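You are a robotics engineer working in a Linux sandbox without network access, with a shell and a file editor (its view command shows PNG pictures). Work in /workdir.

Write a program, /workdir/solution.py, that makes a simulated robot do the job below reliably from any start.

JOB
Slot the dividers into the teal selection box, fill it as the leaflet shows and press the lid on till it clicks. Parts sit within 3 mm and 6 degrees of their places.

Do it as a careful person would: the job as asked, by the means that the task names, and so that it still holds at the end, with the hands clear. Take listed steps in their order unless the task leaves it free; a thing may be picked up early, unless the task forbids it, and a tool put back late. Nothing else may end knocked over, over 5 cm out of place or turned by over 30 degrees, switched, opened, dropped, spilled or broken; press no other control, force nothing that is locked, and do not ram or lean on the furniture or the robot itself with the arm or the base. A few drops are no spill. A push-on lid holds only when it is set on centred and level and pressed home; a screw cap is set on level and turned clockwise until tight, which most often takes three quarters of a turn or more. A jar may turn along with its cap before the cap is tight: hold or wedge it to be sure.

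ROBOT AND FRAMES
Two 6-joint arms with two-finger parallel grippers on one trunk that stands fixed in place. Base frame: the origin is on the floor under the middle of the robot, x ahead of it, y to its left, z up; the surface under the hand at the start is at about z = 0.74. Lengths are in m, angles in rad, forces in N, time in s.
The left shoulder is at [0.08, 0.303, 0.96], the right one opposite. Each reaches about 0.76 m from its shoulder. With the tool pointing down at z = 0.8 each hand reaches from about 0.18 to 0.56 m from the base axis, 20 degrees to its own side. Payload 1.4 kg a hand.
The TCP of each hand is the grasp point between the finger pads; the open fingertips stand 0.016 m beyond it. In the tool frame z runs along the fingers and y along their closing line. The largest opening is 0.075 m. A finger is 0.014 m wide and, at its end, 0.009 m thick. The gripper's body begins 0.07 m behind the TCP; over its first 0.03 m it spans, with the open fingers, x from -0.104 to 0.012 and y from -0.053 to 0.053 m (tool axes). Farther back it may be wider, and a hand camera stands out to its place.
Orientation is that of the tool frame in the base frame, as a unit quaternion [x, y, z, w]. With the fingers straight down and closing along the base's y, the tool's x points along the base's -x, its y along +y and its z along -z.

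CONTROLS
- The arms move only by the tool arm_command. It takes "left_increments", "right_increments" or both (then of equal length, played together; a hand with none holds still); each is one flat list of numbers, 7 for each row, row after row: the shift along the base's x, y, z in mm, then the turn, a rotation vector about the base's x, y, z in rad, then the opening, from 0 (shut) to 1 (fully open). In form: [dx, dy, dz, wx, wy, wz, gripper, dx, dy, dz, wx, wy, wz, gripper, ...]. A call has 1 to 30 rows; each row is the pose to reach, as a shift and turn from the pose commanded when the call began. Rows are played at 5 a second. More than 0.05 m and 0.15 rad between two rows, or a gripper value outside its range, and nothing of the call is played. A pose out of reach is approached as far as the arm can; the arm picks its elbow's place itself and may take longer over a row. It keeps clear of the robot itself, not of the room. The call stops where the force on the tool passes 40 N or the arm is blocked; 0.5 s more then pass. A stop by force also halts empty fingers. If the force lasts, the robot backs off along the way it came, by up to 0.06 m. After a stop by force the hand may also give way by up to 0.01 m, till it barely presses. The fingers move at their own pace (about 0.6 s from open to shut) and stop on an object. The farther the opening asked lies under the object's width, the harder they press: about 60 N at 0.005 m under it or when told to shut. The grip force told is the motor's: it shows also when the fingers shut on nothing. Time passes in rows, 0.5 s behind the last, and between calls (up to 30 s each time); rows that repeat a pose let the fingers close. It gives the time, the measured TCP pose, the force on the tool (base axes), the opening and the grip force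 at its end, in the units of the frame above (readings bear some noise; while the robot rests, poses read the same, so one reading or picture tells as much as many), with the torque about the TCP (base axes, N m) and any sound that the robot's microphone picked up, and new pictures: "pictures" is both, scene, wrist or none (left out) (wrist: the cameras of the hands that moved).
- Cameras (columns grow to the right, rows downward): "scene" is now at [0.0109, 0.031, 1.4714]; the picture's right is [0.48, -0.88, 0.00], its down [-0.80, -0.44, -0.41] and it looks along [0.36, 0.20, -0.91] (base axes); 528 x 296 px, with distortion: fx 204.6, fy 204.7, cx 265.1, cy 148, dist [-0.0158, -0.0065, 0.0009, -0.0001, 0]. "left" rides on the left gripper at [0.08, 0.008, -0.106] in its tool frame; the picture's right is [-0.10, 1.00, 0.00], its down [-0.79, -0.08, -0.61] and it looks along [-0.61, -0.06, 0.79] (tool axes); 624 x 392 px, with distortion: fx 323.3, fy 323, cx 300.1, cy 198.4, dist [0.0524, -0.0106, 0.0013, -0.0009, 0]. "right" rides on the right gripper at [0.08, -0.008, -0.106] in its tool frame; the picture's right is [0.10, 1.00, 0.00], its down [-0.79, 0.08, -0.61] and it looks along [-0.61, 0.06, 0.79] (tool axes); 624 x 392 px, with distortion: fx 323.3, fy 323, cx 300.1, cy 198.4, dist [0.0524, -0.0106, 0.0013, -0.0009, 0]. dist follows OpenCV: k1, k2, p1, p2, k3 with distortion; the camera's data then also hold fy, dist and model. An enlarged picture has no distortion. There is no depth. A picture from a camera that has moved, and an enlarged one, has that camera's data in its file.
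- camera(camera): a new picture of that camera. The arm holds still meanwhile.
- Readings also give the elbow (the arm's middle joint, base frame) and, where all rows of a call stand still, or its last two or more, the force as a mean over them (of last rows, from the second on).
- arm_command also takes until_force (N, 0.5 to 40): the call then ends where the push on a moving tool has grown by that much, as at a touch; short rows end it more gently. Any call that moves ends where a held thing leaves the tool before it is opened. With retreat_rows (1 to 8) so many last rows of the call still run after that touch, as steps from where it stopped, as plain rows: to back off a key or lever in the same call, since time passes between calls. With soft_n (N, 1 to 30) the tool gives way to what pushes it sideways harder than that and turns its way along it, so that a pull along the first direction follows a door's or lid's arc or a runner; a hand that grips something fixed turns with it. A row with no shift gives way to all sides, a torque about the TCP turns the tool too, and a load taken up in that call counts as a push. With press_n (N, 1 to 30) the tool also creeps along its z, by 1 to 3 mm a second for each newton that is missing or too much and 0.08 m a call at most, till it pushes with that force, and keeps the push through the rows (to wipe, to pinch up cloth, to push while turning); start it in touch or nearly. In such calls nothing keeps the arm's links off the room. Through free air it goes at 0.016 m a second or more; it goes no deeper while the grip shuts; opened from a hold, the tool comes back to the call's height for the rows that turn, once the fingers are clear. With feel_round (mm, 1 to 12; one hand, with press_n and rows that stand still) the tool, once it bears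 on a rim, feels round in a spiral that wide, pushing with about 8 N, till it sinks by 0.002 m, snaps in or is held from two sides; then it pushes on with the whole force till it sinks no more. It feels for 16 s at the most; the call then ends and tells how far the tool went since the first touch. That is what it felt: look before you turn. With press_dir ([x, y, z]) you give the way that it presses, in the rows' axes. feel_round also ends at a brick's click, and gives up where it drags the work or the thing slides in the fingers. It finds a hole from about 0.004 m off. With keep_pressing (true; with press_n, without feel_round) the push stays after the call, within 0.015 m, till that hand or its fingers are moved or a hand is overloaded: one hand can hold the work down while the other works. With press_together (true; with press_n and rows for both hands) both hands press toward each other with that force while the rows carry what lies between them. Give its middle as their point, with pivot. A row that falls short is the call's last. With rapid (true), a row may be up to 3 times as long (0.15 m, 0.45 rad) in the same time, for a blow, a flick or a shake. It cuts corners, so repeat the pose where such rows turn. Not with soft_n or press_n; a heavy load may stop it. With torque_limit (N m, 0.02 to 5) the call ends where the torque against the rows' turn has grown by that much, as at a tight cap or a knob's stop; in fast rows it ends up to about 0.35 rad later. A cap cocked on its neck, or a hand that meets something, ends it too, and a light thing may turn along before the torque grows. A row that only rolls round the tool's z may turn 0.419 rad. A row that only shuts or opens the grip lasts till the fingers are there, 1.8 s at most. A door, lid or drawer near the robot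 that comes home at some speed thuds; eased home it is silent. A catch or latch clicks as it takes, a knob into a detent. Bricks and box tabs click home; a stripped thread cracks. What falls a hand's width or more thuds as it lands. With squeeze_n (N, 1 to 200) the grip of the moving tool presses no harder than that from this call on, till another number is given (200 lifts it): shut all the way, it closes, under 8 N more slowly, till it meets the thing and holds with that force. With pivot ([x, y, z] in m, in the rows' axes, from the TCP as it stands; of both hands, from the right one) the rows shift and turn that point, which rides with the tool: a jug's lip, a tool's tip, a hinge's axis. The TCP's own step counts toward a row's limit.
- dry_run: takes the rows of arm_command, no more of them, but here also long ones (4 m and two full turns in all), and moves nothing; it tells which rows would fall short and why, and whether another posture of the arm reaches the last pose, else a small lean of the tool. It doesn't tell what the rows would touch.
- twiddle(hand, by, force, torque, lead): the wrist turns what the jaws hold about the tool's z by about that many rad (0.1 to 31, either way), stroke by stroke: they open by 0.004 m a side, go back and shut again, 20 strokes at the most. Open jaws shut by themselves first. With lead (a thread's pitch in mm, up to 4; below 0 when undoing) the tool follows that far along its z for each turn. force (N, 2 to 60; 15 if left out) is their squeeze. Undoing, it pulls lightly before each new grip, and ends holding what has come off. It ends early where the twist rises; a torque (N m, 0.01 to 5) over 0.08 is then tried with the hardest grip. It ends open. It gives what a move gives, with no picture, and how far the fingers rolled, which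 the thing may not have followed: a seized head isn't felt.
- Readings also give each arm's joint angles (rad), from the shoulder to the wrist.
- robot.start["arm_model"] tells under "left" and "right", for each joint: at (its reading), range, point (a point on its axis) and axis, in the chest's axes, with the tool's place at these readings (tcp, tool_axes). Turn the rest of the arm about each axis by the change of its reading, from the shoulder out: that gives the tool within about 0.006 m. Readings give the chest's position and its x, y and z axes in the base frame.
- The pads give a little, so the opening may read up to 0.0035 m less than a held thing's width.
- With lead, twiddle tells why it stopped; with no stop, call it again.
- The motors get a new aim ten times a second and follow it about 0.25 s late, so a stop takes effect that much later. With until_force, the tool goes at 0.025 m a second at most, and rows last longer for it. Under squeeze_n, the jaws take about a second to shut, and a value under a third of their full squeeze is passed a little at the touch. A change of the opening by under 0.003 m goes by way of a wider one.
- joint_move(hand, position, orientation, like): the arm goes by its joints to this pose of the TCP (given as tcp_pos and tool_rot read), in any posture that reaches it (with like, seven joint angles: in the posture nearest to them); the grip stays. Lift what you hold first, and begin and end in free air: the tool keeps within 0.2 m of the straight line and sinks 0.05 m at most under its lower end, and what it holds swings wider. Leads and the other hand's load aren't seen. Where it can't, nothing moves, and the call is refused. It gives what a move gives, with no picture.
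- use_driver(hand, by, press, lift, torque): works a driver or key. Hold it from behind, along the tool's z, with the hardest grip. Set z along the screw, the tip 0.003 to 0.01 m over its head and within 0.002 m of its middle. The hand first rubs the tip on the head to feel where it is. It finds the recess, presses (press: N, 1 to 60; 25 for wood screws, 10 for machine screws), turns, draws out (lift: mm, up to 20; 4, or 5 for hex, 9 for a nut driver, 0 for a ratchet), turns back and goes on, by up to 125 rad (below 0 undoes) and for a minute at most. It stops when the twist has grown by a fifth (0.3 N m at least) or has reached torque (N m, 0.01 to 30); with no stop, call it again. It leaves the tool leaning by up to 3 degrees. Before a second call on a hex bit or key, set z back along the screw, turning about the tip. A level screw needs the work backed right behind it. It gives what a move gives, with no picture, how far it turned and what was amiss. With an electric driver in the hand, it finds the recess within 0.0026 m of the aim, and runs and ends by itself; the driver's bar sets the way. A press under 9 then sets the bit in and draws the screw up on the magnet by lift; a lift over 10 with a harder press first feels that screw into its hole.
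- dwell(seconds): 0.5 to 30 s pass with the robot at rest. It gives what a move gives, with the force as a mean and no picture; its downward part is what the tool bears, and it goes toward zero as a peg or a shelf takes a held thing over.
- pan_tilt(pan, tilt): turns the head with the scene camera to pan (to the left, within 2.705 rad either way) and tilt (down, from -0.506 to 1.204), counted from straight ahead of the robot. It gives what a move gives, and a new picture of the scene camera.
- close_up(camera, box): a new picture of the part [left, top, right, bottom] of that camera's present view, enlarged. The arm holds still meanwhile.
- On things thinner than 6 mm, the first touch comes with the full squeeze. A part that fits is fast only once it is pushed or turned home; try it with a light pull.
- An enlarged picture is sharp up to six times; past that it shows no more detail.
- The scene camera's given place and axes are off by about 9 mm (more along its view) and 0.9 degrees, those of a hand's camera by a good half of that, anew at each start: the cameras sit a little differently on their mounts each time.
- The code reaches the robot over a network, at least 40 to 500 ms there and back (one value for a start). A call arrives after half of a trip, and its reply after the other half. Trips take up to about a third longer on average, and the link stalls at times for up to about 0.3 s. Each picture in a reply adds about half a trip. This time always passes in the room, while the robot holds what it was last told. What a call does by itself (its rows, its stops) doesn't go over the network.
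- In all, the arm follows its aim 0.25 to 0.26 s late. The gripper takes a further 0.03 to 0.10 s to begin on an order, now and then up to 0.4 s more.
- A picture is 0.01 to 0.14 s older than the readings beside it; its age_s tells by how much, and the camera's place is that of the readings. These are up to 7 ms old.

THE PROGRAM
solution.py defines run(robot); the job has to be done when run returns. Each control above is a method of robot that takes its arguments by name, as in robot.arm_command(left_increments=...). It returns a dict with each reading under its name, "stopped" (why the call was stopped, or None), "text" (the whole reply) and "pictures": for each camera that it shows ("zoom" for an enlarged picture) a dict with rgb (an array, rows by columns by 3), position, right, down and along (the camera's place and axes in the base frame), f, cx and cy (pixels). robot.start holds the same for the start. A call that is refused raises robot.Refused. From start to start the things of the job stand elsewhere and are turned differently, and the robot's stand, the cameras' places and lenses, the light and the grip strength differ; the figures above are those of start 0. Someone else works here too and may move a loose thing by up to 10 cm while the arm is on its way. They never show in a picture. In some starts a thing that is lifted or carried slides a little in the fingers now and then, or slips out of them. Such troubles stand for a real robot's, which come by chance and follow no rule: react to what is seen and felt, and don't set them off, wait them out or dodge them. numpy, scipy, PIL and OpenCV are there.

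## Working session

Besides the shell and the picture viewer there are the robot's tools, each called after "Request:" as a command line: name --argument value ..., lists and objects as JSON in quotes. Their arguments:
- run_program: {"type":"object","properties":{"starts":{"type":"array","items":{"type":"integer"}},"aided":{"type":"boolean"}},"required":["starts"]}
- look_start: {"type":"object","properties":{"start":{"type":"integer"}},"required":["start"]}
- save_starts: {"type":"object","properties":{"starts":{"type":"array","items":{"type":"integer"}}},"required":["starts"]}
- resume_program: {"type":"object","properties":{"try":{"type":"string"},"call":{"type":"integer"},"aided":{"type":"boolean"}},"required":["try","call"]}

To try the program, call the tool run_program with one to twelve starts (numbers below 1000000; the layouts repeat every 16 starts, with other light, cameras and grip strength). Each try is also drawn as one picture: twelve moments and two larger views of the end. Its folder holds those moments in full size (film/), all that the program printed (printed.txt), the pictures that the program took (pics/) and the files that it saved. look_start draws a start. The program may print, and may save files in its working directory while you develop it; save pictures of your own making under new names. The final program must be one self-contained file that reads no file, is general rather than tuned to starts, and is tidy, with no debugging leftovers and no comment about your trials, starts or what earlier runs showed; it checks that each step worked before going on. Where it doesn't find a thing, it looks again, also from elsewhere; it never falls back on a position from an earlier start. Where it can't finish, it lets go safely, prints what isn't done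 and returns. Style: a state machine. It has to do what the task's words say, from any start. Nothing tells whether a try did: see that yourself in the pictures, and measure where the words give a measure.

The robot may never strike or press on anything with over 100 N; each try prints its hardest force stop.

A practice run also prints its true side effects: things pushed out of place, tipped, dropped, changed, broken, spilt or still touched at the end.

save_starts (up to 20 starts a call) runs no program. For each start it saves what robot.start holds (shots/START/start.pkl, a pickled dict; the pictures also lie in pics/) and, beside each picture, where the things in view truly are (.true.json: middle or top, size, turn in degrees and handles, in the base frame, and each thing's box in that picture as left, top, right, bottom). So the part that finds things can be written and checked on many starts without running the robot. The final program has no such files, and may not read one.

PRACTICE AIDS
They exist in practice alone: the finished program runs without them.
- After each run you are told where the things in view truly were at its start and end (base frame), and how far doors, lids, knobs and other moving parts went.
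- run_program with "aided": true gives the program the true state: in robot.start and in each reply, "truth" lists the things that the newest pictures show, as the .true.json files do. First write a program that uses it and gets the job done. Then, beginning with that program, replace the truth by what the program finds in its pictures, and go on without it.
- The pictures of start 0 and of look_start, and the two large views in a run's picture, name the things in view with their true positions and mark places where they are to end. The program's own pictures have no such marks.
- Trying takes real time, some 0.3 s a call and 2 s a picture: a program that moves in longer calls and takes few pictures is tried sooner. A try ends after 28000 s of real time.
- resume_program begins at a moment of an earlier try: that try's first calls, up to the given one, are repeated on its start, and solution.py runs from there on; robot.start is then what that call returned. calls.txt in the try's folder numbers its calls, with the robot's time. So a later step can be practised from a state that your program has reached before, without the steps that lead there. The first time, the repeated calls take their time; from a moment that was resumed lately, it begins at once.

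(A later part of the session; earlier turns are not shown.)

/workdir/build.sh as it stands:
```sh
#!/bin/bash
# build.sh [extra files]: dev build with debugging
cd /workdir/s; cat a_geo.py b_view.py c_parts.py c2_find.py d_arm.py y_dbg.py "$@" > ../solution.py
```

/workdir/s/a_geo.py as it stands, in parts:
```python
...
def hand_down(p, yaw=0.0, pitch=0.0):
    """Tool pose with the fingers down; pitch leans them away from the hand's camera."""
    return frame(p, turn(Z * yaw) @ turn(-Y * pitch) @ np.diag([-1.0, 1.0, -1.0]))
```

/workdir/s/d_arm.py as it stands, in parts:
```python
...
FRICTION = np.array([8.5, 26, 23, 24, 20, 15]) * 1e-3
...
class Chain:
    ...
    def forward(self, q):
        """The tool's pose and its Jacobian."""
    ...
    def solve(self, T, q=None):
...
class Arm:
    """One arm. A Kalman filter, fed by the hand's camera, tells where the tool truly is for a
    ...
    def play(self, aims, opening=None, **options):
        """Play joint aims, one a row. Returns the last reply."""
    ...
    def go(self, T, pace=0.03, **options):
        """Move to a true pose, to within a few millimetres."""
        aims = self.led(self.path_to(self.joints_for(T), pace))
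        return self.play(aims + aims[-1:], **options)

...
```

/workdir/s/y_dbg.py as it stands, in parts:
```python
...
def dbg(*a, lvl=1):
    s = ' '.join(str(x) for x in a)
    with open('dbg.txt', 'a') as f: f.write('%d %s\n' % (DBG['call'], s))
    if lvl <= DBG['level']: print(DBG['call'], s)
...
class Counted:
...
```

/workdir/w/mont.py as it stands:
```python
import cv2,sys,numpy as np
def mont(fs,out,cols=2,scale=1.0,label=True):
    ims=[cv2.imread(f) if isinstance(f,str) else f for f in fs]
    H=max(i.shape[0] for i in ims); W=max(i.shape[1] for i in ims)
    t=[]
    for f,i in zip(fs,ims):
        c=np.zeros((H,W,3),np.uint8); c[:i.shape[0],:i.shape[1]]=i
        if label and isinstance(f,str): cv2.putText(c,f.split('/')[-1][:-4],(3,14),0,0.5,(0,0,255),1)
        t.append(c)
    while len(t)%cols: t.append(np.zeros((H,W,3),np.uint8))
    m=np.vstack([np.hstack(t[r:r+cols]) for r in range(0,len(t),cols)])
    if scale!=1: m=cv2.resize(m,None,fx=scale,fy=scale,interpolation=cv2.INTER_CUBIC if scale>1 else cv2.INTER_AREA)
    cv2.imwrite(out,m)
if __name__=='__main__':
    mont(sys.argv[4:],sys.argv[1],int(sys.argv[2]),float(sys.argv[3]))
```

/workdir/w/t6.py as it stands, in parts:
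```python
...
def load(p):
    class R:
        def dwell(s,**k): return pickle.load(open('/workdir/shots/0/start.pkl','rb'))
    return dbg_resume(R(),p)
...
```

```bash
cd /workdir && python3 w/mont.py w/a.png 3 0.5 runs/025_start19/fit042_047.jpg runs/025_start19/fit050_056.jpg runs/025_start19/fit053_059.jpg runs/025_start19/fit060_064.jpg runs/025_start19/fit062_066.jpg runs/025_start19/fit064_067.jpg runs/025_start29/fit197_165.jpg runs/025_start29/fit199_167.jpg runs/025_start29/fit201_168.jpg
```

```text
(no output)
```

View /workdir/w/a.png

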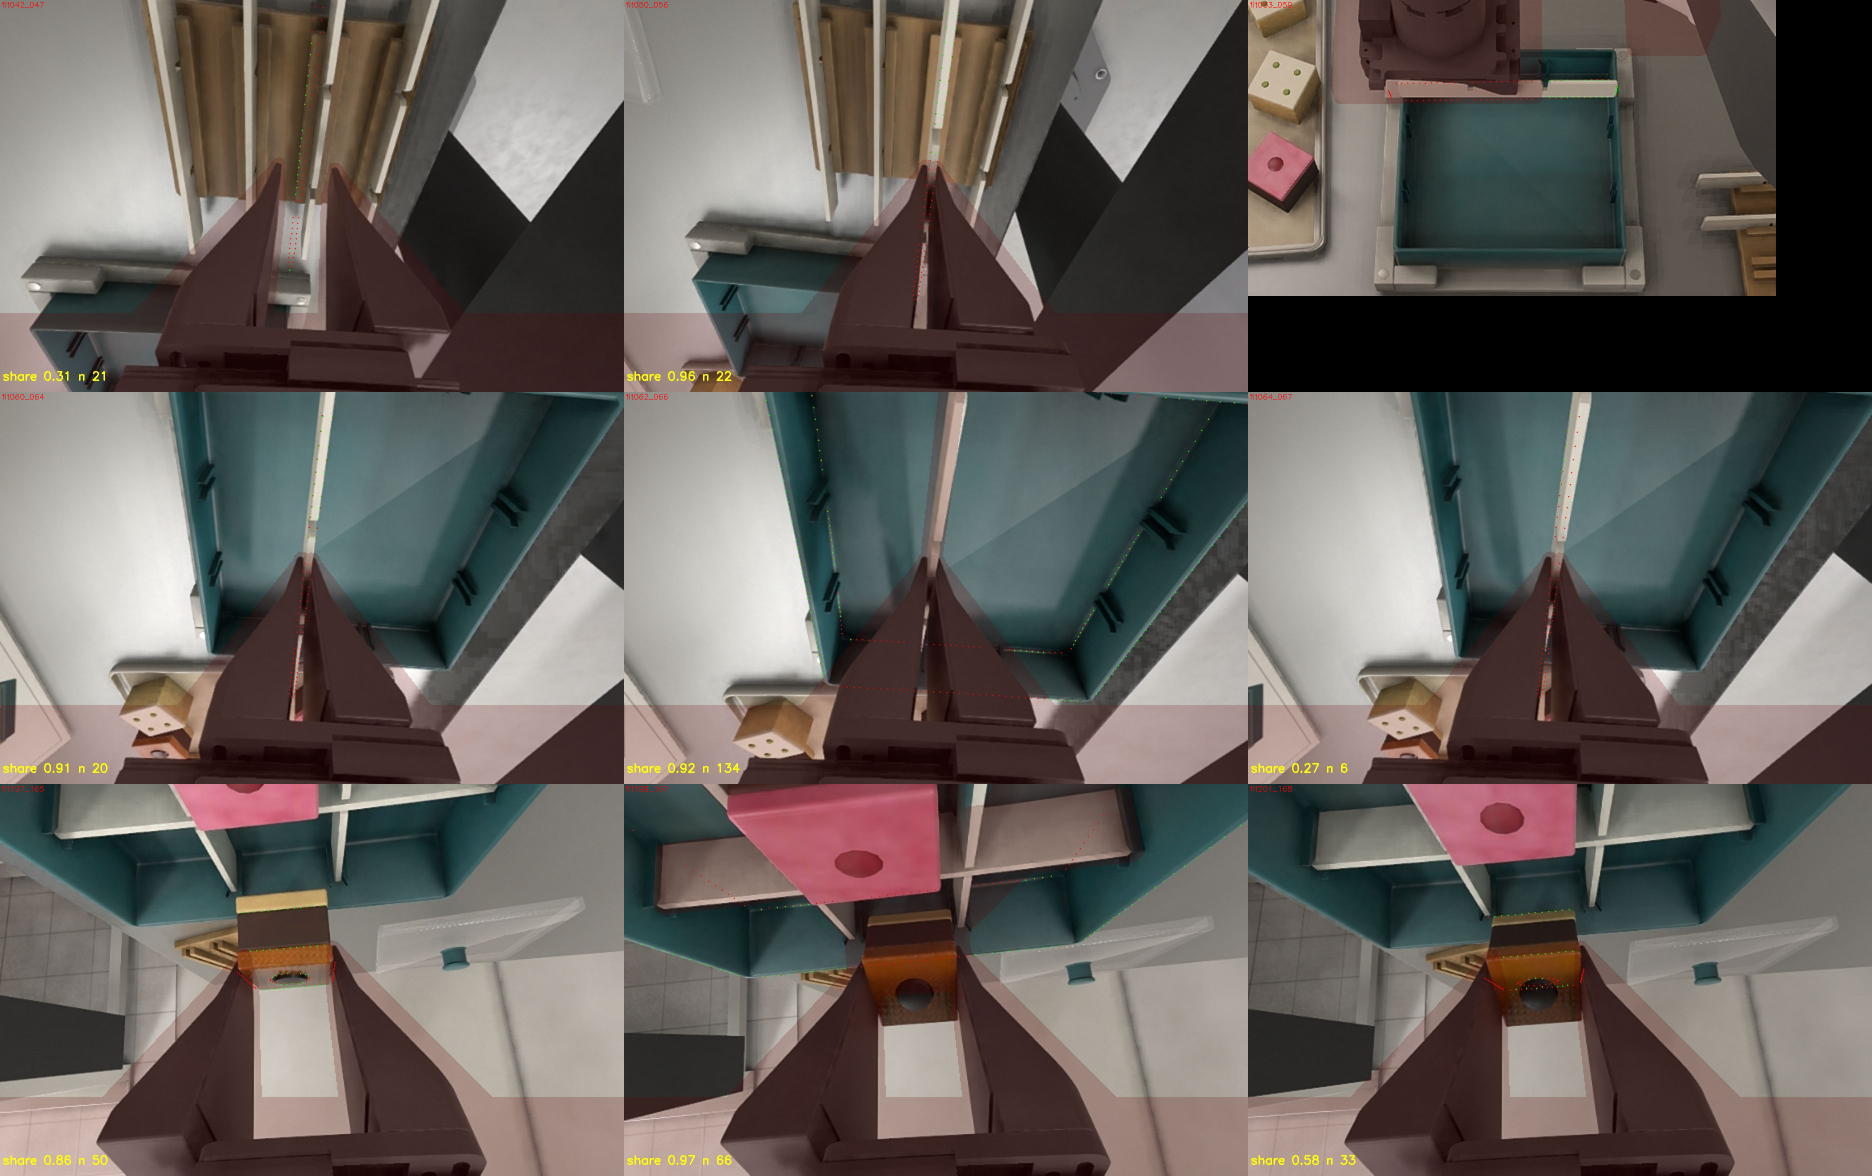

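```bash
cd /workdir && sed -n 195,202p runs/025_start29/calls.txt | cut -c1-400; grep -v "confirm\|notch \[" runs/025_start29/dbg.txt | sed -n '/^1[6-8][0-9]/p' | cut -c1-200; python3 w/mont.py w/a.png 2 1 runs/025_start19/fit053_058.jpg runs/025_start19/fit053_059.jpg
```

```text
195 401.9 s camera
196 405.4 s arm_command
197 405.5 s camera
198 410.0 s arm_command
199 410.1 s camera
200 412.6 s arm_command
201 412.7 s camera
202 414.3 s arm_command
160 -- carry
161 held [ 1.2  0.2  0.7  2.5  0.4 -4.7] share 0.95 n 56 w 32.9
162 -- align
163 settle right [ 1.2  1.6  7.5 -1.8  4.   8.7] [-1.2 -1.9  2.4  5.1 -6.6  7.5]
164 held [-0.5  0.1  0.9 -0.1  2.2 -1.4] share 1.00 n 60 w 32.9
164 box right [-1.  -0.7 -1.3 -1.8  4.  -1. ] share 0.80 n 96 s 1.2
164   align [ 0.2 -0.8 43.6 -0.3 -2.1 -8.4]
164 -- lower
166 box right [-0.6 -1.2  0.1  1.   1.8 -7.4] share 0.83 n 87 s 2.1
166 lowered [ 0.6 -2.4 -0.2 -5.8  0.8  4.8] [0.1 0.4 4.3]
167 -- carry
168 held [-0.   0.   0.1 -0.5  0.9  1.7] share 0.98 n 59 w 32.9
169 -- align
170 settle right [ 3.7  3.6 -2.3  1.2 -0.  -1.3] [ 1.2 -0.7  0.7  2.2 -0.9 -5.1]
171 held [-0.   0.1  0.   0.3 -0.7 -1.6] share 0.95 n 57 w 32.9
171 box right [-0.3  0.7 -0.6  0.2  0.9  3.7] share 0.82 n 97 s 1.3
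171   align [ 0.1 -0.7 43.  -2.7 -2.  -4.2]
171 -- lower
173 box right [ 0.4 -0.9  0.2  0.3 -0.7 -5.4] share 0.82 n 86 s 1.4
173 lowered [ 0.2 -1.5  0.  -3.2  2.6  3.5] [0.1 0.4 3.5]
173 -- let_go
175 -- inspect
178 box right [ 1.6  1.4  0.2  2.5 -4.2  1. ] share 0.90 n 114 s 2.0
178 inspect [ 0.4 -3.2  0.4 -0.2 -3.4  4.3] share 1.00
178 -- choose
178 == 5 toffee brownie left [483.5 132.  773.8] yaw -89>-91 pitch 0.7 short 5.5
178 -- scout
182 found [('toffee ', [485, 132, 774]), ('toffee ', [411, 205, 775]), ('toffee ', [495, 202, 773]), ('pistach', [407, 131, 773]), ('pistach', [473, 38, 774]), ('pistach', [407, 62, 774])]
182 -- take_aim
183 settle left [ -0.   -1.5  17.1 -13.5  -2.7   1.5] [ 2.2 -3.   2.1  2.4 -2.  -2.9]
184 aim [ 1.5 -1.2  0.2  1.  -1.4 -6.4] share 0.78 s 0.5
184   miss [-1.5 -1.8 -3.  -4.  -0.7  6.4]
184 -- grasp
186 grasp off [ 0.4  0.   0.4  0.   0.9 -0. ] width 34.4 3.3
187 -- carry
188 held [-3.9  0.   0.9 -0.5  2.7  0.5] share 0.83 n 48 w 34.4
189 -- align
```

View /workdir/w/a.png

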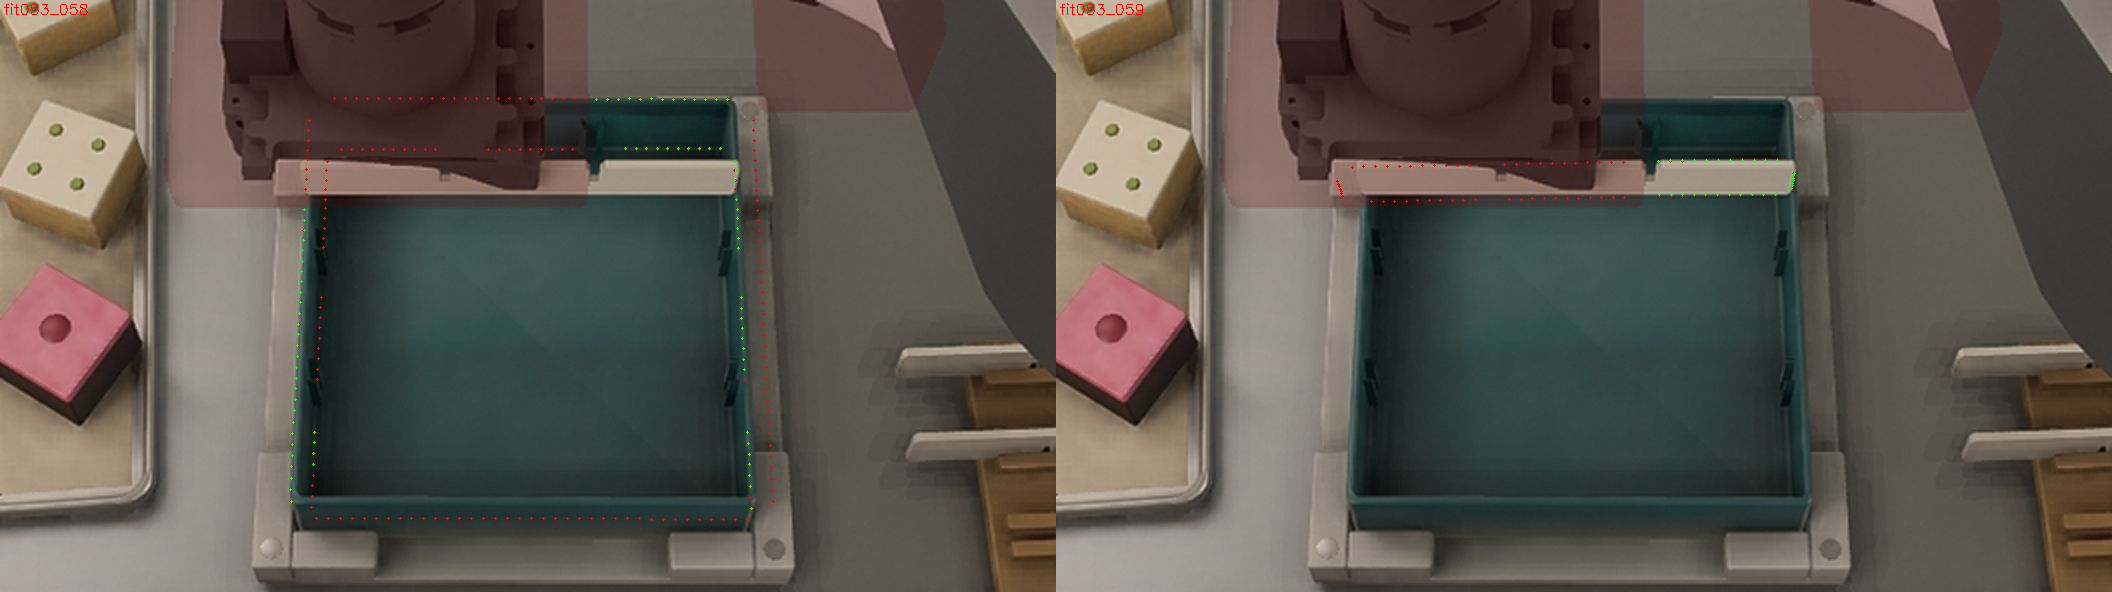

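```bash
cd /workdir && grep -h "scene box" runs/02[345]_start*/dbg.txt; python3 w/mont.py w/a.png 2 0.9 runs/025_start19/fit00[5-8]_001.jpg runs/025_start16/fit00[5-8]_001.jpg  runs/025_start23/fit00[5-8]_001.jpg runs/025_start29/fit00[5-8]_001.jpg; ls runs/025_start19/pics | head -8
```

```text
6 scene box [ 7.  -0.2 -2.4 10.4 15.2 12. ] share 0.88
6 scene box [ 1.4 -1.6  3.9 -6.5  4.5 -0.5] share 0.92
6 scene box [ 0.1  1.6  8.3 -2.2 -5.  -5.1] share 1.00
6 scene box [  1.1  -1.    1.1  -4.   10.4 -14.6] share 0.97
6 scene box [  0.1  -3.3  -1.1  -5.7 -19.7  -2.7] share 0.56
6 scene box [ 1.6 -0.9  4.4 -3.4  9.6 -1.1] share 1.00
6 scene box [ 2.4  0.9  5.7 10.1 -7.7  3.7] share 1.00
000_left.json
000_left.png
000_right.json
000_right.png
000_scene.json
000_scene.png
006_scene.json
006_scene.png
```

View /workdir/w/a.png

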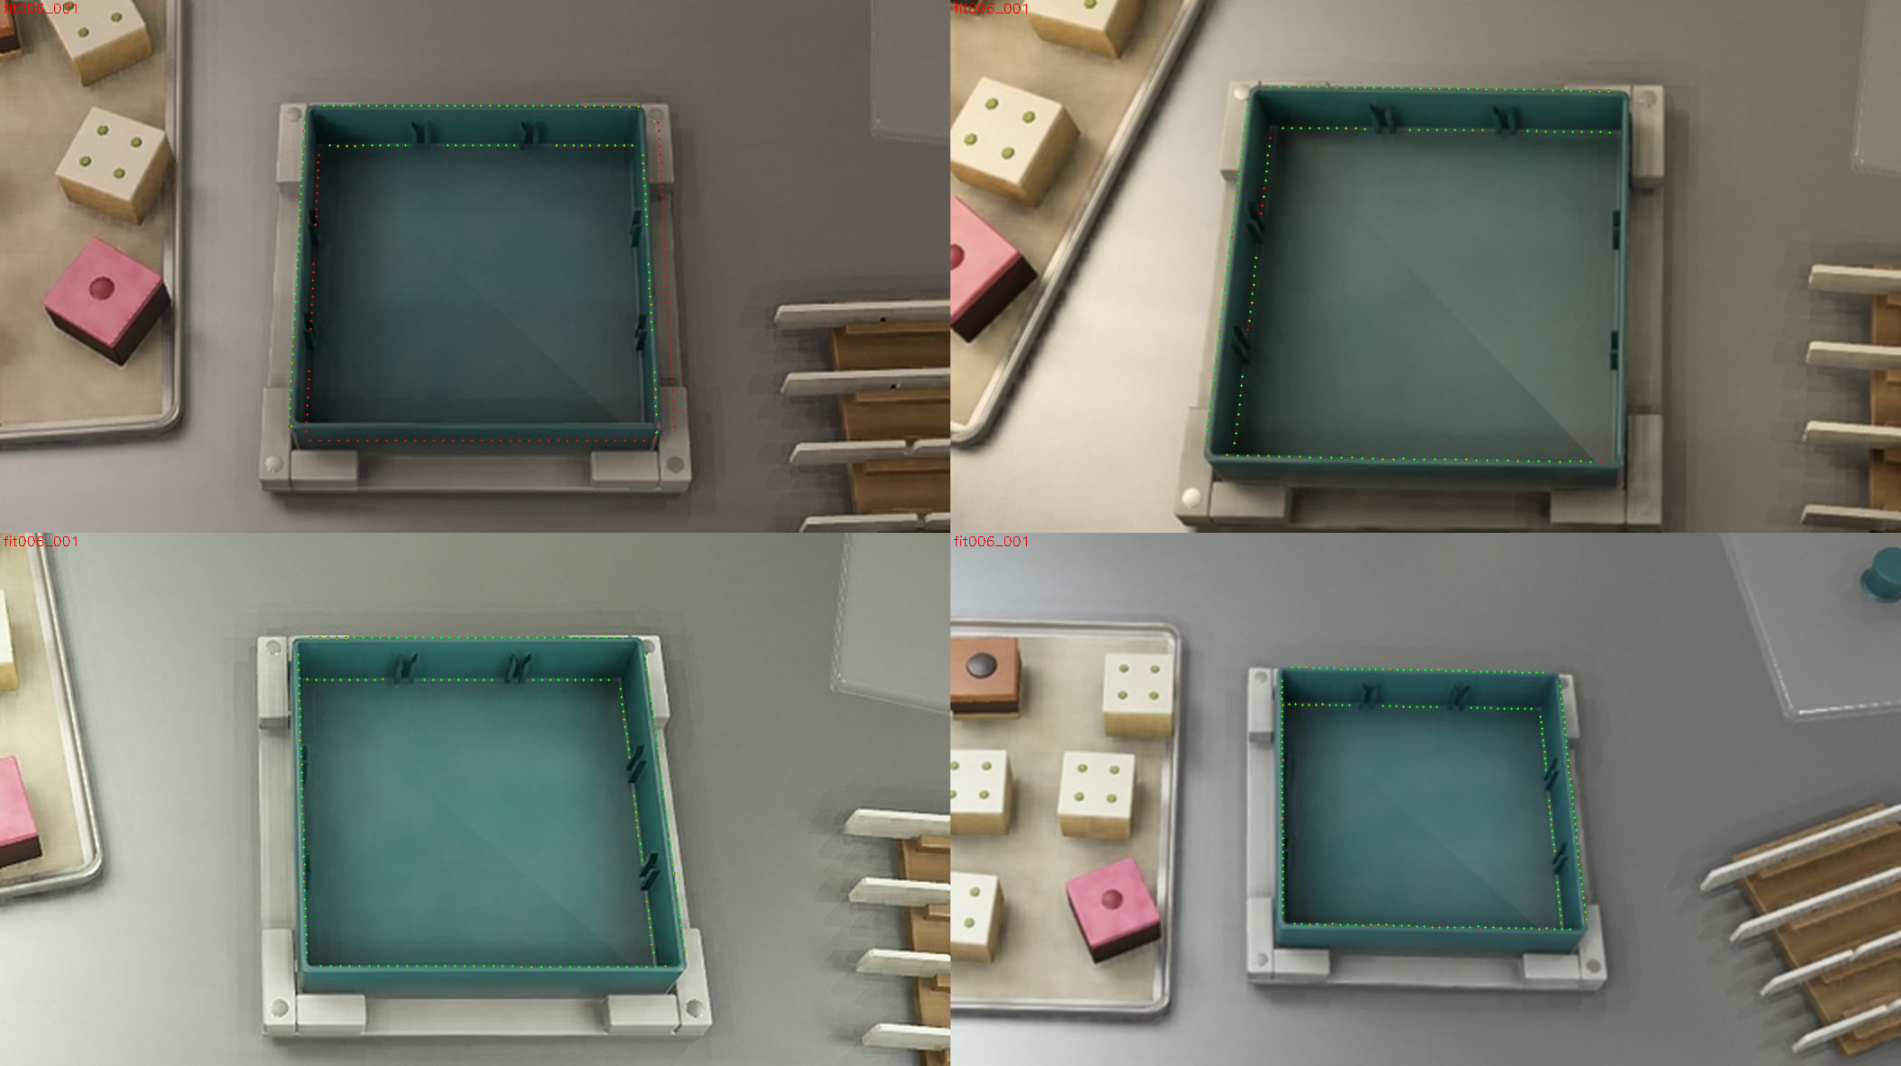

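```bash
cd /workdir && grep -v "confirm\|notch \[\|-- \|found" runs/025_start23/dbg.txt | sed -n '/== 4/,/== 8/p' | cut -c1-130; ls runs/025_start23/pics | tail -12; grep confirm runs/025_start23/dbg.txt | tail -4
```

```text
144 == 4 raspberry brownie left [333.3  98.7 772.6] yaw -73>-90 pitch 0.4 short 5.5
149 settle left [-3.4  6.2  9.7 -5.1 -6.6  2. ] [ 4.  -2.5  2.5 10.3  3.7 -8.1]
150 aim [ 0.7  1.1  0.8 -0.8 -7.1  0.6] share 0.99 s 0.6
150   miss [-2.6 -3.2 -3.9 -9.7  8.1  2.2]
151 settle left [ 1.3  5.  -1.5  1.   1.3  1.8] [ 0.7 -0.5  1.1  2.3  4.2 -1.8]
152 aim [ 0.1  0.1 -0.2 -0.5  0.1 -0.3] share 1.00 s 0.1
152   miss [-0.3 -0.6 -1.1 -2.3  4.1  1.1]
154 grasp off [0.6 0.  0.4 0.  1.4 0. ] width 36.5 1.9
156 held [ 0.5 -0.2  1.6 -1.1 -4.4  1. ] share 0.97 n 57 w 36.5
158 settle left [-2.5  1.8 -4.5  2.2  0.9 -3.1] [ 0.1  1.7 -0.4 -2.   0.1  1. ]
159 held [ 0.1  0.  -0.1 -0.5  8.4 -1.1] share 1.00 n 59 w 36.5
159 box left [-1.  -1.  -0.2  0.4  2.3  0.4] share 0.86 n 88 s 1.0
159   align [-1.   2.7 44.1  4.1  7.8 -1.6]
160 settle left [ 1.9  6.7 -0.7  0.7  1.   1.7] [ 1.4 -1.2  2.6  3.5  5.9 -1.6]
161 held [-0.1  0.   0.  -0.6 -0.  -0.5] share 1.00 n 59 w 36.5
161 box left [ 0.2 -0.7  0.7 -1.1 -1.7  0.8] share 0.86 n 87 s 1.3
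161   align [-0.9 -1.3 39.9 -6.2  7.1 -0.6]
162 settle left [-3.   1.5 -1.   3.8  1.3 -3.5] [ 1.7  1.1 -0.1 -0.   4.1 -0.3]
163 held [ 0.1 -0.  -0.1 -0.6 -0.7 -1. ] share 1.00 n 59 w 36.5
163 box left [0.2 0.2 0.3 1.1 0.3 1.3] share 0.82 n 83 s 1.1
163   align [-1.3  0.9 42.6 -0.6  2.8 -1.3]
164 settle left [ 1.3  1.  -2.4  0.  -0.2  2.6] [-0.9 -0.3  0.1 -0.1 -1.2 -1.1]
165 held [-0.   0.   0.  -0.4  0.3 -1.2] share 1.00 n 59 w 36.5
165 box left [-0.1 -0.  -0.4  0.9  0.5  0.1] share 0.85 n 85 s 1.0
165   align [ 0.7 -0.1 44.1 -0.3 -1.6  0.4]
167 box left [ 0.8 -0.5  0.8 -2.2 -1.6  2.3] share 0.81 n 76 s 1.0
167 lowered [-0.3 -0.3  3.3  1.3 -6.7 -1.4] [1.2 1.1 2.6]
169 held [-0.3  0.   0.2 -0.7  1.6  1.4] share 0.98 n 58 w 36.5
171 settle left [-0.2 -7.8  1.6 -3.4 -0.4 -3.2] [-2.3  0.9 -2.7 -4.9 -8.   5.4]
172 held [-0.4  0.1  0.5 -1.1 -8.4 -1.6] share 0.97 n 57 w 36.5
172 box left [-0.4 -0.2 -0.2  0.9 -0.2 -0.6] share 0.83 n 82 s 0.6
172   align [  0.7   1.7  48.    6.  -18.1  -2.9]
173 settle left [ 0.6 -3.7 11.5 -2.8 -0.8 -0.9] [ 2.2 -1.8  0.6  3.6  3.6  0.3]
174 held [ 0.7 -0.1 -0.6  0.3  6.9 -2.7] share 1.00 n 59 w 36.5
174 box left [-0.6  0.  -0.1  1.1  1.   0.4] share 0.84 n 85 s 1.0
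174   align [-1.1 -1.3 41.6 -2.1  9.6 -4.6]
175 settle left [ 1.2  4.6 -2.7 -3.2  3.  -2.7] [-0.3  0.6  1.6 -2.6  0.6  4.1]
176 held [ 0.1 -0.  -0.  -0.8 -0.2  0.2] share 1.00 n 59 w 36.5
176 box left [ 0.2 -0.8  0.5 -1.5 -0.6 -0.7] share 0.85 n 88 s 1.5
176   align [ 0.2  0.3 41.6  2.6  2.  -1.4]
178 box left [-0.4 -0.3  0.3 -1.   1.2  2.7] share 0.85 n 78 s 1.0
178 lowered [ 0.1  0.6  2.8 -1.1 -4.5  2.1] [ 1.1 -0.5  2.7]
180 held [-0.4  0.   0.3  0.9  4.4  0.8] share 1.00 n 59 w 36.5
182 settle left [-0.1  1.3 -3.6  4.8 -2.3  1.9] [-0.2 -0.5 -0.2  3.1  0.7 -2.6]
183 held [ 0.3 -0.  -0.2 -0.5 -1.2 -0.7] share 1.00 n 59 w 36.5
183 box left [-0.3 -0.1  0.2  0.4 -0.5 -0.1] share 0.85 n 85 s 0.5
183   align [ 0.6 -0.4 43.5 -4.9 -1.4  2.1]
185 box left [ 0.5 -0.  -0.1  0.2 -0.5  0.9] share 0.84 n 77 s 0.6
185 lowered [-0.2 -0.5  2.9 -1.5 -1.5 -1.7] [0.4 0.7 2.4]
187 held [-0.4  0.   0.3  0.7  0.6  0.8] share 1.00 n 59 w 36.5
189 settle left [-3.3 -4.7  3.7 -4.2 -3.3 -1.9] [-0.3  1.2 -1.4 -1.4 -6.1  0.1]
190 held [ 0.3 -0.  -0.2 -0.7 -0.1 -0.1] share 1.00 n 59 w 36.5
190 box left [-0.  -0.2  0.4 -0.5 -0.8  0.1] share 0.82 n 83 s 0.4
190   align [ 0.   1.4 44.5  0.2 -5.9  0.7]
191 settle left [ 0.5 -2.1  5.1 -1.4  1.   4.4] [ 0.9 -0.9  0.1  0.2  1.8 -4.3]
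192 held [ 0.1 -0.  -0.  -0.5 -0.1 -1.1] share 1.00 n 59 w 36.5
192 box left [-0.5  0.2 -0.3  1.   0.9  0.4] share 0.84 n 82 s 1.0
192   align [-0.6 -0.5 43.4 -1.5  0.8  2.7]
194 box left [-0.9 -0.2 -0.5  1.   1.7 -0.3] share 0.85 n 77 s 0.9
194 lowered [ 0.7  0.2  2.9 -0.2 -2.2 -1.1] [1.5 0.3 3.1]
199 box left [ 1.6  0.9 -0.3  1.2 -1.9  2.8] share 0.88 n 108 s 1.5
199 inspect [  1.5   0.7   0.1  -4.5 -12.    3.1] share 1.00
199 == 5 toffee brownie left [492.1 261.3 773. ] yaw -90>-90 pitch 0.6 short 5.5
202 settle left [ 0.2 -1.6  6.4 -4.9 -1.1  3.9] [ 0.2 -0.9  0.8 -0.1 -1.1 -3.7]
203 aim [ -3.1   0.3   0.6   3.4 -17.4   2.2] share 0.92 s 1.7
203   miss [ 2.7 -1.2 -1.6 -6.  17.3  2.3]
204 settle left [ 0.7  0.6  4.7 -6.8 -2.4  4.4] [ 0.2 -0.2  1.4 -1.1 -2.2 -3. ]
205 aim [ 0.1  0.5  0.1  3.2 -5.7  0.8] share 0.91 s 0.5
205   miss [ 0.6 -0.6 -1.3 -3.8  3.4  2.4]
207 grasp off [ 3.   0.   1.4  0.  -7.3 -0. ] width 36.3 1.9
209 held [-4.   0.   1.6  2.6 22.3 -2.6] share 0.83 n 48 w 36.3
211 settle left [-3.4 -0.7  3.6  8.7 -2.2 -4.5] [ 3.5 -0.3 -0.7  5.3  8.4 -2.3]
212 held [-1.4  0.   0.6  0.3  8.2  0.3] share 0.84 n 49 w 36.3
212 box left [-0.6 -0.7  0.1 -0.7  1.  -0.9] share 0.91 n 86 s 0.6
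212   align [-5.3  1.  42.9 -4.  16.1  0.5]
213 settle left [ 1.   2.9 -4.8 12.2 -0.6 -3.4] [ 1.4 -1.3  0.2  5.9  8.2  0.6]
214 held [-0.4  0.   0.2 -0.3  2.7 -0.1] share 0.83 n 48 w 36.3
214 box left [-0.4 -0.4  0.   0.   0.5 -0.1] share 0.89 n 83 s 0.8
214   align [-1.7 -1.  42.6 -4.4 10.9 -3.8]
215 settle left [-1.8  3.  13.1 -9.1  0.4 -1.8] [ 5.  -0.4  2.5  1.8  6.  -2.1]
216 held [-0.1 -0.   0.1 -0.6 -1.1 -0. ] share 0.86 n 50 w 36.3
216 box left [ 0.5 -0.   0.4 -0.2 -1.1  1.1] share 0.91 n 77 s 0.9
216   align [-2.6 -1.2 38.2 -4.4  5.2 -0.5]
217 settle left [-1.2  2.5 -7.3  3.  -1.4  0.7] [-1.2  1.1 -0.2 -0.3 -2.1 -1. ]
218 held [-0.  -0.   0.   0.2  1.1  0. ] share 0.84 n 49 w 36.3
218 box left [ 0.1 -0.2  0.  -0.  -0.5 -0.2] share 0.90 n 82 s 0.4
218   align [ 0.6  1.1 44.4 -0.5 -0.9  1.6]
220 box left [-0.  -0.5  0.5 -1.9  0.4  0.1] share 0.87 n 62 s 0.7
220 lowered [ 1.7  0.2  3.7  0.1 -3.  -2.8] [2.1 0.  2.8]
222 held [-0.1 -0.   0.  -0.8  5.8 -1. ] share 0.83 n 48 w 36.3
224 settle left [ 1.5  4.9 -1.2 -1.4  3.2  1.2] [ 1.1 -0.2  1.8 -0.9  3.5 -0.7]
225 held [ 0.  -0.  -0.   0.4 -0.7 -0.8] share 0.81 n 47 w 36.3
225 box left [-0.9 -0.6  0.2 -0.2  0.8 -1.5] share 0.92 n 84 s 1.0
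225   align [-0.1  0.6 41.4  1.4  2.3  1.9]
227 box left [ 0.  -0.2  0.3 -1.3  1.1  0.6] share 0.87 n 61 s 0.6
227 lowered [ 0.3  0.2  3.6  3.3 -3.6 -0.9] [-0.1  0.5  3.4]
229 held [-0.   0.   0.  -0.1 -0.2 -0.4] share 0.86 n 50 w 36.3
231 settle left [-1.   1.6 -4.1  8.7  2.3 -1.5] [ 1.1  0.4 -0.4  0.2  6.2 -1.5]
232 held [ 0.1  0.  -0.1  0.1  0.2 -0. ] share 0.83 n 48 w 36.3
232 box left [ 0.2  0.1 -0.2  0.6 -0.   0.8] share 0.92 n 82 s 0.4
232   align [-0.7 -0.  43.6 -1.4  5.1  0.2]
234 box left [-0.6 -0.8  0.9 -2.7  0.6 -1.3] share 0.85 n 61 s 1.3
234 lowered [ 1.3  1.   4.6  4.  -7.  -1.6] [0.9 0.9 3.5]
236 held [-0.1 -0.   0.  -0.3  2.8 -0.1] share 0.83 n 48 w 36.3
238 settle left [ 1.9 -4.8  7.1 -6.5  2.2  3. ] [-0.6 -0.8 -0.4 -2.7 -2.3 -0. ]
239 held [-0.   0.   0.  -0.2 -0.3  0.1] share 0.86 n 50 w 36.3
239 box left [ 1.1  0.1  0.1 -0.3 -2.   1.4] share 0.89 n 78 s 1.1
239   align [ 0.6 -2.2 44.3 -0.  -3.1 -0.1]
240 settle left [ 0.8 -4.1 -7.   6.1 -1.7 -4.6] [-3.5  0.3 -2.2 -0.3 -4.9  7. ]
241 held [-0.  -0.   0.  -0.5 -0.2  0.1] share 0.83 n 48 w 36.3
241 box left [-1.2  0.1 -1.2  2.6  2.  -2.6] share 0.87 n 74 s 2.4
241   align [ 1.6  1.7 48.7  6.1 -7.7 -3. ]
242 settle left [-1.3 -5.3  3.  -3.1 -3.7  0.9] [-1.5  0.2 -1.5 -0.  -6.2 -0.1]
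243 held [ 0.  -0.  -0.   0.2  0.  -0.3] share 0.81 n 47 w 36.3
243 box left [ 0.  -0.3  0.4 -0.8 -0.8 -1.1] share 0.89 n 80 s 0.9
243   align [ 0.1 -0.  45.2 -0.6 -5.3 -0.3]
245 box left [ 0.3 -0.4  0.6 -1.7 -1.2 -0.4] share 0.90 n 63 s 0.6
245 lowered [ 0.2  0.3  2.5  4.9 -4.4  0.1] [1.8 0.3 4.6]
250 box left [ 1.   0.3 -0.9  0.6 -0.9  1. ] share 0.87 n 90 s 1.4
250 inspect [  2.    1.3  -0.2  -3.3 -23.4   4.6] share 0.85
250 == 6 toffee brownie left [383.3 241.6 777.4] yaw -42>-0 pitch 0.6 short 5.5
253 settle left [ 2.8  9.1  7.5 -2.1 -0.4 10.1] [  4.5  -3.9   2.3   9.7  10.5 -13.4]
254 aim [ -0.5   0.6   1.    2.  -13.6  -4.8] share 0.91 s 1.3
254   miss [ -1.8  -3.9  -5.5 -16.3  23.4  10.8]
255 settle left [ 1.3  0.5  7.3 -6.5  2.6 -2.8] [ 1.9 -0.9  0.6 -0.6  2.5  3.3]
256 aim [ 0.5  0.4  0.3 -0.1 -6.1  1.4] share 0.94 s 0.6
256   miss [-1.6 -1.3 -1.8  2.6  8.3 -3.8]
258 grasp off [ 2.3 -0.  -0.  -0.  -7.8 -0. ] width 32.8 5.6
260 held [ -0.8  -0.    0.7   4.8 -11.1  -5.8] share 0.75 n 44 w 32.8
262 settle left [ -4.7   5.8 -13.5  18.5   5.6  -4.5] [ -2.    3.1   0.8 -13.6   1.3   5.4]
263 held [-2.3  0.   1.4  2.4 39.7 -0.8] share 0.95 n 55 w 32.8
263 box left [ 0.3 -0.1  0.1  0.  -1.4 -2.1] share 0.94 n 87 s 0.7
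263   align [ 0.   3.  45.8 14.6 41.4  4.1]
264 settle left [ -2.3  11.6 -10.6   9.4  -1.2  -6. ] [ 1.3  1.3  2.9 -7.8  6.5  9. ]
265 held [-0.7  0.1  0.3 -0.1  5.3  0.9] share 0.90 n 52 w 32.8
265 box left [ 0.4 -0.   0.  -0.7 -0.8 -1. ] share 0.93 n 86 s 0.6
265   align [-0.4  1.4 40.6 12.  12.2 -2.4]
266 settle left [ 1.9  5.   6.4 -8.3  1.8 -3.5] [ 2.9  0.4  2.6 -2.1  0.2  6.5]
267 held [-0.2  0.   0.1  0.5  1.1  0.4] share 0.91 n 53 w 32.8
267 box left [-0.3 -0.2 -0.1 -0.7  0.4 -1.9] share 0.95 n 86 s 0.6
267   align [-0.7  0.6 39.9  6.4  0.9 -2.7]
269 box left [ 1.2  0.4  0.3 -1.5 -0.4  1.6] share 0.90 n 60 s 1.1
269 lowered [ 0.7 -1.5  6.6 -8.  -8.  -2.1] [ 1.2 -0.2  2.6]
271 held [-0.   0.   0.   0.2  0.5  0.6] share 0.91 n 53 w 32.8
273 settle left [-1.   1.6  5.  -3.3  0.2 -4.2] [ 1.3  1.4  1.6 -3.   1.6  5. ]
274 held [-0.  -0.   0.  -0.   0.2  0.5] share 0.91 n 53 w 32.8
274 box left [-0.8 -0.3 -0.4  0.2  0.6 -3.5] share 0.94 n 85 s 1.0
274   align [ 1.   2.  41.9  4.6  0.8  1.8]
275 settle left [ -2.2   1.7 -16.   14.5  -2.9   3.6] [-2.8 -0.9 -1.7  0.3  2.4 -5.4]
276 held [-0.   0.  -0.  -0.1  0.7  0.5] share 0.91 n 53 w 32.8
276 box left [-0.2  0.4 -0.4  1.   0.7 -1.3] share 0.93 n 85 s 0.8
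276   align [ 1.3 -1.3 46.9 -4.6  2.4  4.4]
277 settle left [ 1.8  0.1  0.6 -0.2  2.7  4.2] [ 0.5 -0.4 -0.2 -1.  -1.8 -2.5]
278 held [ 0.   0.  -0.  -0.1 -0.8  0.2] share 0.90 n 52 w 32.8
278 box left [ 0.6 -0.3  0.7 -1.8 -1.9 -0.9] share 0.94 n 88 s 1.4
278   align [-1.   0.  42.5  1.  -0.9  2.8]
280 box left [ 2.3  1.6 -0.   1.1 -2.5  5.9] share 0.91 n 61 s 2.4
280 lowered [  0.3  -1.3   6.   -7.8 -10.5  -4.7] [-0.4  0.8  2.6]
282 held [ 0.   0.  -0.   0.8  0.2  0.2] share 0.90 n 52 w 32.8
284 settle left [ 0.1  1.5  5.6 -6.2  0.1 -2.9] [ 1.4  0.6  1.5 -0.6  0.4  3.4]
285 held [-0.1 -0.   0.   0.   0.4  0. ] share 0.91 n 53 w 32.8
285 box left [-1.3 -0.8  0.  -0.6  1.1 -4. ] share 0.94 n 83 s 1.4
285   align [ 1.7  2.1 41.6  3.1 -0.9  3.4]
286 settle left [-2.2 -3.1 -5.3  1.7 -3.1 -1.8] [-2.8 -1.  -1.6  5.3 -1.3 -3.2]
287 held [ 0.   0.  -0.  -0.5  0.3  0.4] share 0.90 n 52 w 32.8
287 box left [-0.4 -0.6  0.2 -0.9 -0.4 -2.6] share 0.93 n 85 s 1.2
287   align [ 1.7 -0.4 46.2 -5.9 -0.7  1.3]
288 settle left [ 4.7 -2.9  7.  -2.8  4.8  0. ] [ 1.7 -0.1 -0.9 -1.1 -3.   4.4]
289 held [ 0.   0.  -0.   0.3 -0.3  0.2] share 0.91 n 53 w 32.8
289 box left [-0.4  0.4 -0.3  1.6  0.8 -1.6] share 0.95 n 87 s 1.0
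289   align [-1.6 -0.6 43.6  2.3 -4.1 -2.6]
290 settle left [-3.1 -4.1 -0.4 -0.5 -2.8 -2.5] [-2.3  0.1 -0.9  3.4 -0.6 -2.4]
291 held [-0.   0.   0.   0.1  0.3  0.3] share 0.90 n 52 w 32.8
291 box left [ 0.2 -0.4  0.1 -1.3 -0.8 -0.9] share 0.93 n 85 s 0.9
291   align [ 1.   0.6 45.5 -2.9  0.4  0.3]
293 box left [-0.1  0.5 -0.7  0.8  1.7  0.4] share 0.94 n 61 s 0.8
293 lowered [ 1.  -0.5  4.5 -8.8 -3.4 -0.9] [ 1.  -0.1  2.5]
295 held [ 0.1  0.1 -0.  -0.1 -1.1  0.6] share 0.93 n 54 w 32.8
297 settle left [-1.   6.2 -6.5  7.1 -0.4  4.2] [ 0.8  0.5  1.3 -5.   4.  -1.7]
298 held [ 0.  -0.  -0.   0.6  0.2  0.3] share 0.90 n 52 w 32.8
298 box left [ 0.4 -0.2  0.4 -0.7 -1.2 -1.2] share 0.92 n 86 s 0.6
298   align [-0.3  0.8 41.2  4.7  5.8  5.4]
300 box left [-0.4 -0.  -0.6  0.1  1.4 -0.5] share 0.92 n 61 s 0.7
300 lowered [ 0.3 -0.5  5.  -4.9 -3.7 -2. ] [-0.1  0.   3.8]
305 box left [ 1.3  0.5 -0.1 -1.4 -1.1  4.2] share 0.89 n 90 s 1.3
305 inspect [ 2.9 -0.6 -0.2 -2.9 -8.  -0.5] share 0.94
305 == 7 toffee brownie left [486.1 197.  774.7] yaw 104>180 pitch 0.0 short 5.5
308 settle left [ 1.   2.1  7.7 -8.7  1.6  9.4] [-0.2  0.5  2.7 -0.5 -1.8 -8.4]
309 aim [ 1.8 -1.6 -0.  -2.3 -7.6  1.4] share 1.00 s 0.9
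309   miss [-0.7  1.6 -3.   2.7  5.4  9.4]
311 grasp off [-0.6 -0.   1.7 -0.  -0.5  0. ] width 33.5 4.3
313 held [ 0.4 -0.   0.5 -0.9 -7.6  0.5] share 0.92 n 56 w 33.5
317 settle left [-0.6  1.1  3.1  2.9 -2.1 -2.4] [-0.8 -1.5  1.4  5.6 -4.8  1.8]
318 held [ 0.1 -0.  -0.1 -0.3  0.7  0.5] share 0.98 n 60 w 33.5
318 box left [-0.6 -0.3 -1.   0.3  1.6 -4. ] share 0.86 n 82 s 1.2
318   align [-0.  -1.8 42.9 -5.4 -1.8  3.7]
319 settle left [-1.4  0.1 -3.1  5.8 -1.5 -2.7] [ 0.2 -0.4 -0.6  1.9 -2.5  1.3]
320 held [ 0.   0.  -0.  -0.1 -0.3  0.1] share 0.95 n 58 w 33.5
320 box left [-0.2  0.5  0.1  0.6  0.5 -1.6] share 0.84 n 81 s 1.0
320   align [-0.4  0.  44.  -1.4 -2.5 -1.3]
322 box left [ 0.5  0.2 -0.3 -0.1  1.9 -1.8] share 0.79 n 77 s 1.0
322 lowered [ 1.6 -0.7  2.4  0.9 -0.2  2.3] [ 1.6 -1.   5.2]
327 box left [ 0.2  0.5 -1.   1.4  0.7 -0.5] share 0.83 n 95 s 1.0
327 inspect [ 0.8 -0.8 -0.4  1.2 -2.5 -2.4] share 1.00
327 == 8 toffee brownie left [323.1 237.1 773.9] yaw -83>-90 pitch 0.2 short 5.5
385_zoom.json
385_zoom.png
386_zoom.json
386_zoom.png
387_zoom.json
387_zoom.png
388_zoom.json
388_zoom.png
389_zoom.json
389_zoom.png
391_left.json
391_left.png
348 confirm [390.9 193.9 773.5] [396.8 186.9 773.6] share 0.72 n 31
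348 confirm [396.8 186.9 773.6] [397.  186.5 773.2] share 0.68 n 30
348 confirm [320.4 205.9 773.5] [315.9 202.8 773.8] share 0.38 n 27
348 confirm [338.4 166.9 773.5] [337.5 166.7 774.2] share 0.99 n 96
```

```bash
cd /workdir && cp -r s s_bak_025 && python3 - <<'E'
import pickle
s=pickle.load(open('shots/0/start.pkl','rb')); print(s['left_joint angles'], s['left_tcp_pos'], s['left_tool_rot'])
E
cat > s/x10.py <<'E'
def run(robot):
    robot = Counted(robot)
    arms = [Arm(robot, s) for s in ("left", "right")]
    for a in arms: a.go(hand_down([0.3, 0.45 if a.side == "left" else -0.45, 1.1], 0, 0.5), 0.04)
    log = []
    for a, poses in ((arms[0], [([0.39, -0.05, 0.87], 0, 0.5), ([0.35, 0.2, 0.87], -1.5, 0.0)]),):
        for p, yaw, pitch in poses:
            T = hand_down(p, yaw, pitch)
            a.go(T)
            cmd = a.chain.solve(a.aim, a.q)
            def step(d, rows=3):
                nonlocal cmd
                q0 = a.q.copy(); cmd = cmd + d
                r = a.play([cmd] * rows)
                log.append((cmd.copy(), a.q.copy(), r[a.side + '_tcp_pos'], r[a.side + '_tool_rot']))
                dbg('d', d * 1000, 'moved', (a.q - q0) * 1000, 'lag', (cmd - a.q) * 1000, 'fk', (a.chain.forward(a.q)[0][:3, 3] - r[a.side + '_tcp_pos']) * 1000)
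            for s in (np.ones(6), -np.ones(6), np.array([1, -1, 1, -1, 1, -1.]), np.array([-1, 1, -1, 1, -1, 1.])):
                dbg('sense', s)
                step((a.q + s * (FRICTION - 0.006)) - cmd)
                for d in (4, 4, 4, 4, 2, 2, 1, 1, 0):
                    step(s * d * 1e-3)
    pickle.dump(log, open('log.pkl', 'wb'))
E
./build.sh x10.py
```

```text
[-0.134, 0.178, 0.0, 1.59, 1.358, 1.566, -0.159] [0.3362, 0.3437, 0.9901] [0.012, 1.0, -0.001, 0.009]
```

Request:
run_program --starts '[23]'

```text
start 23: the program ran to its end; ended at 111 s after 86 calls; force stops 0; side effects: none; picture: runs/026_start23/film.png
truly, at the start (base frame, m): 
truly, at the end (base frame, m):
```

```bash
cd /workdir && python3 - <<'E'
import pickle,numpy as np
np.set_printoptions(precision=0,suppress=True,linewidth=200)
L=pickle.load(open('runs/026_start23/log.pkl','rb'))
for k in range(0,80,10):
    B=L[k:k+10]; print('block',k//10)
    for j in range(6):
        print('  j%d'%j,'lag',' '.join('%4.0f'%((b[0]-b[1])[j]*1000) for b in B),' | q',' '.join('%3.0f'%((b[1]-B[0][1])[j]*1000) for b in B)) if k in (0,10,20,40,50) else None
E
grep -o "fk.*" runs/026_start23/dbg.txt | sed -n '1~8p' | tr '\n' ' '
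```

```text
block 0
  j0 lag    2    5    9    9    6    8   10    9    9    7  | q   0   1   1   5  12  12  12  14  15  17
  j1 lag   20   24   25   29   26   28   28   29   26   26  | q   0   0   3   3  10  10  12  12  16  16
  j2 lag   15   10   13   11   12   14   14   12   13   11  | q   0   9  10  16  19  19  21  24  24  26
  j3 lag   18   22   21   24   19   21   19   20   20   20  | q   0   0   5   6  15  15  19  19  20  20
  j4 lag   12   15   19   23   21   20   22   23   21   21  | q   0   1   1   1   7  10  10  10  13  13
  j5 lag    7    9   13   12   11   13   11   12    8    8  | q   0   2   2   7  12  12  16  16  21  21
block 1
  j0 lag    1   -3   -3   -7   -9  -10   -6   -7   -8   -7  | q   0   0  -4  -4  -6  -7 -13 -13 -13 -14
  j1 lag  -18  -22  -24  -28  -32  -34  -36  -37  -36  -36  | q   0   0  -2  -2  -2  -2  -2  -2  -4  -4
  j2 lag  -13  -16  -16  -19  -16  -14  -14   -8   -9   -9  | q   0  -1  -5  -6 -13 -17 -19 -26 -26 -26
  j3 lag  -20  -24  -25  -23  -26  -21  -23  -24  -21  -21  | q   0   0  -3  -9 -10 -17 -17 -17 -21 -21
  j4 lag  -13  -17  -19  -21  -25  -26  -19  -20  -21  -21  | q   0   0  -2  -4  -4  -5 -14 -14 -14 -14
  j5 lag   -7  -11   -8  -12  -15  -15  -13  -14  -15  -15  | q   0   0  -7  -7  -8 -10 -14 -14 -14 -14
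block 2
  j0 lag   -1    1    3    7    6    8   10    8    9    9  | q   0   2   4   4   9   9   9  12  12  12
  j1 lag  -20  -24  -28  -31  -35  -37  -39  -38  -39  -39  | q   0   0   0  -1  -1  -1  -1  -3  -3  -3
  j2 lag   15   19   23   16   20   22   23   22   23   23  | q   0   0   0  11  11  11  12  14  14  14
  j3 lag  -15  -19  -23  -18  -22  -24  -26  -25  -26  -26  | q   0   0   0  -9  -9  -9  -9 -11 -11 -11
  j4 lag   11   15   19   23   23   23   25   23   24   24  | q   0   0   0   0   4   6   6   9   9   9
  j5 lag   -8  -12  -16  -13  -11  -13  -15   -9  -10  -10  | q   0   0   0  -7 -13 -13 -13 -20 -20 -20
block 3
block 4
  j0 lag   -1    2    4    8    4    6    8    7    6    6  | q   0   2   4   4  12  12  12  14  16  16
  j1 lag   19   23   23   17   19   19   12   13   14   14  | q   0   0   4  14  16  18  27  27  27  27
  j2 lag   14   12    9   13   12   13   15   12   11   10  | q   0   6  13  13  18  19  19  23  25  26
  j3 lag   18   19   16   17   19   21   16   17   18   18  | q   0   3  10  13  15  15  22  22  22  22
  j4 lag    9   13   17   19   18   20   18   19   20   20  | q   0   0   0   2   7   7  11  11  11  11
  j5 lag   11   10    9   13    8   10   12   10   11   11  | q   0   5  10  10  19  19  19  22  22  22
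block 5
  j0 lag   -1   -3   -5   -9   -8   -9   -9  -10   -9   -9  | q   0  -2  -4  -4  -9 -10 -12 -12 -14 -14
  j1 lag  -18  -22  -26  -30  -32  -34  -31  -32  -33  -33  | q   0   0   0   0  -2  -2  -7  -7  -7  -7
  j2 lag  -12  -13  -12  -16  -18  -15  -15  -16   -8   -8  | q   0  -3  -8  -8 -10 -15 -17 -17 -26 -26
  j3 lag  -15  -17  -21  -18  -20  -21  -14  -15  -16  -16  | q   0  -2  -2  -9 -11 -12 -21 -21 -21 -21
  j4 lag   -8  -12  -15  -19  -21  -19  -20  -21  -20  -20  | q   0   0  -1  -1  -3  -7  -8  -8 -10 -10
  j5 lag   -8  -12  -12  -15   -6   -8  -10  -11  -11  -11  | q   0   0  -4  -5 -18 -18 -18 -18 -19 -19
block 6
block 7
fk [0.4 0.  0.1] fk [ 0.7 -0.6  0.1] fk [-0.1 -0.5 -0.1] fk [-0.1 -0.2 -0. ] fk [-0.1 -0.3  0.1] fk [-0.  -0.3  0.1] fk [ 0.3 -0.5 -0.1] fk [ 0.3 -0.5  0. ] fk [-0.1 -0.3  0.2] fk [ 0.4 -0.3  0. ] 
```

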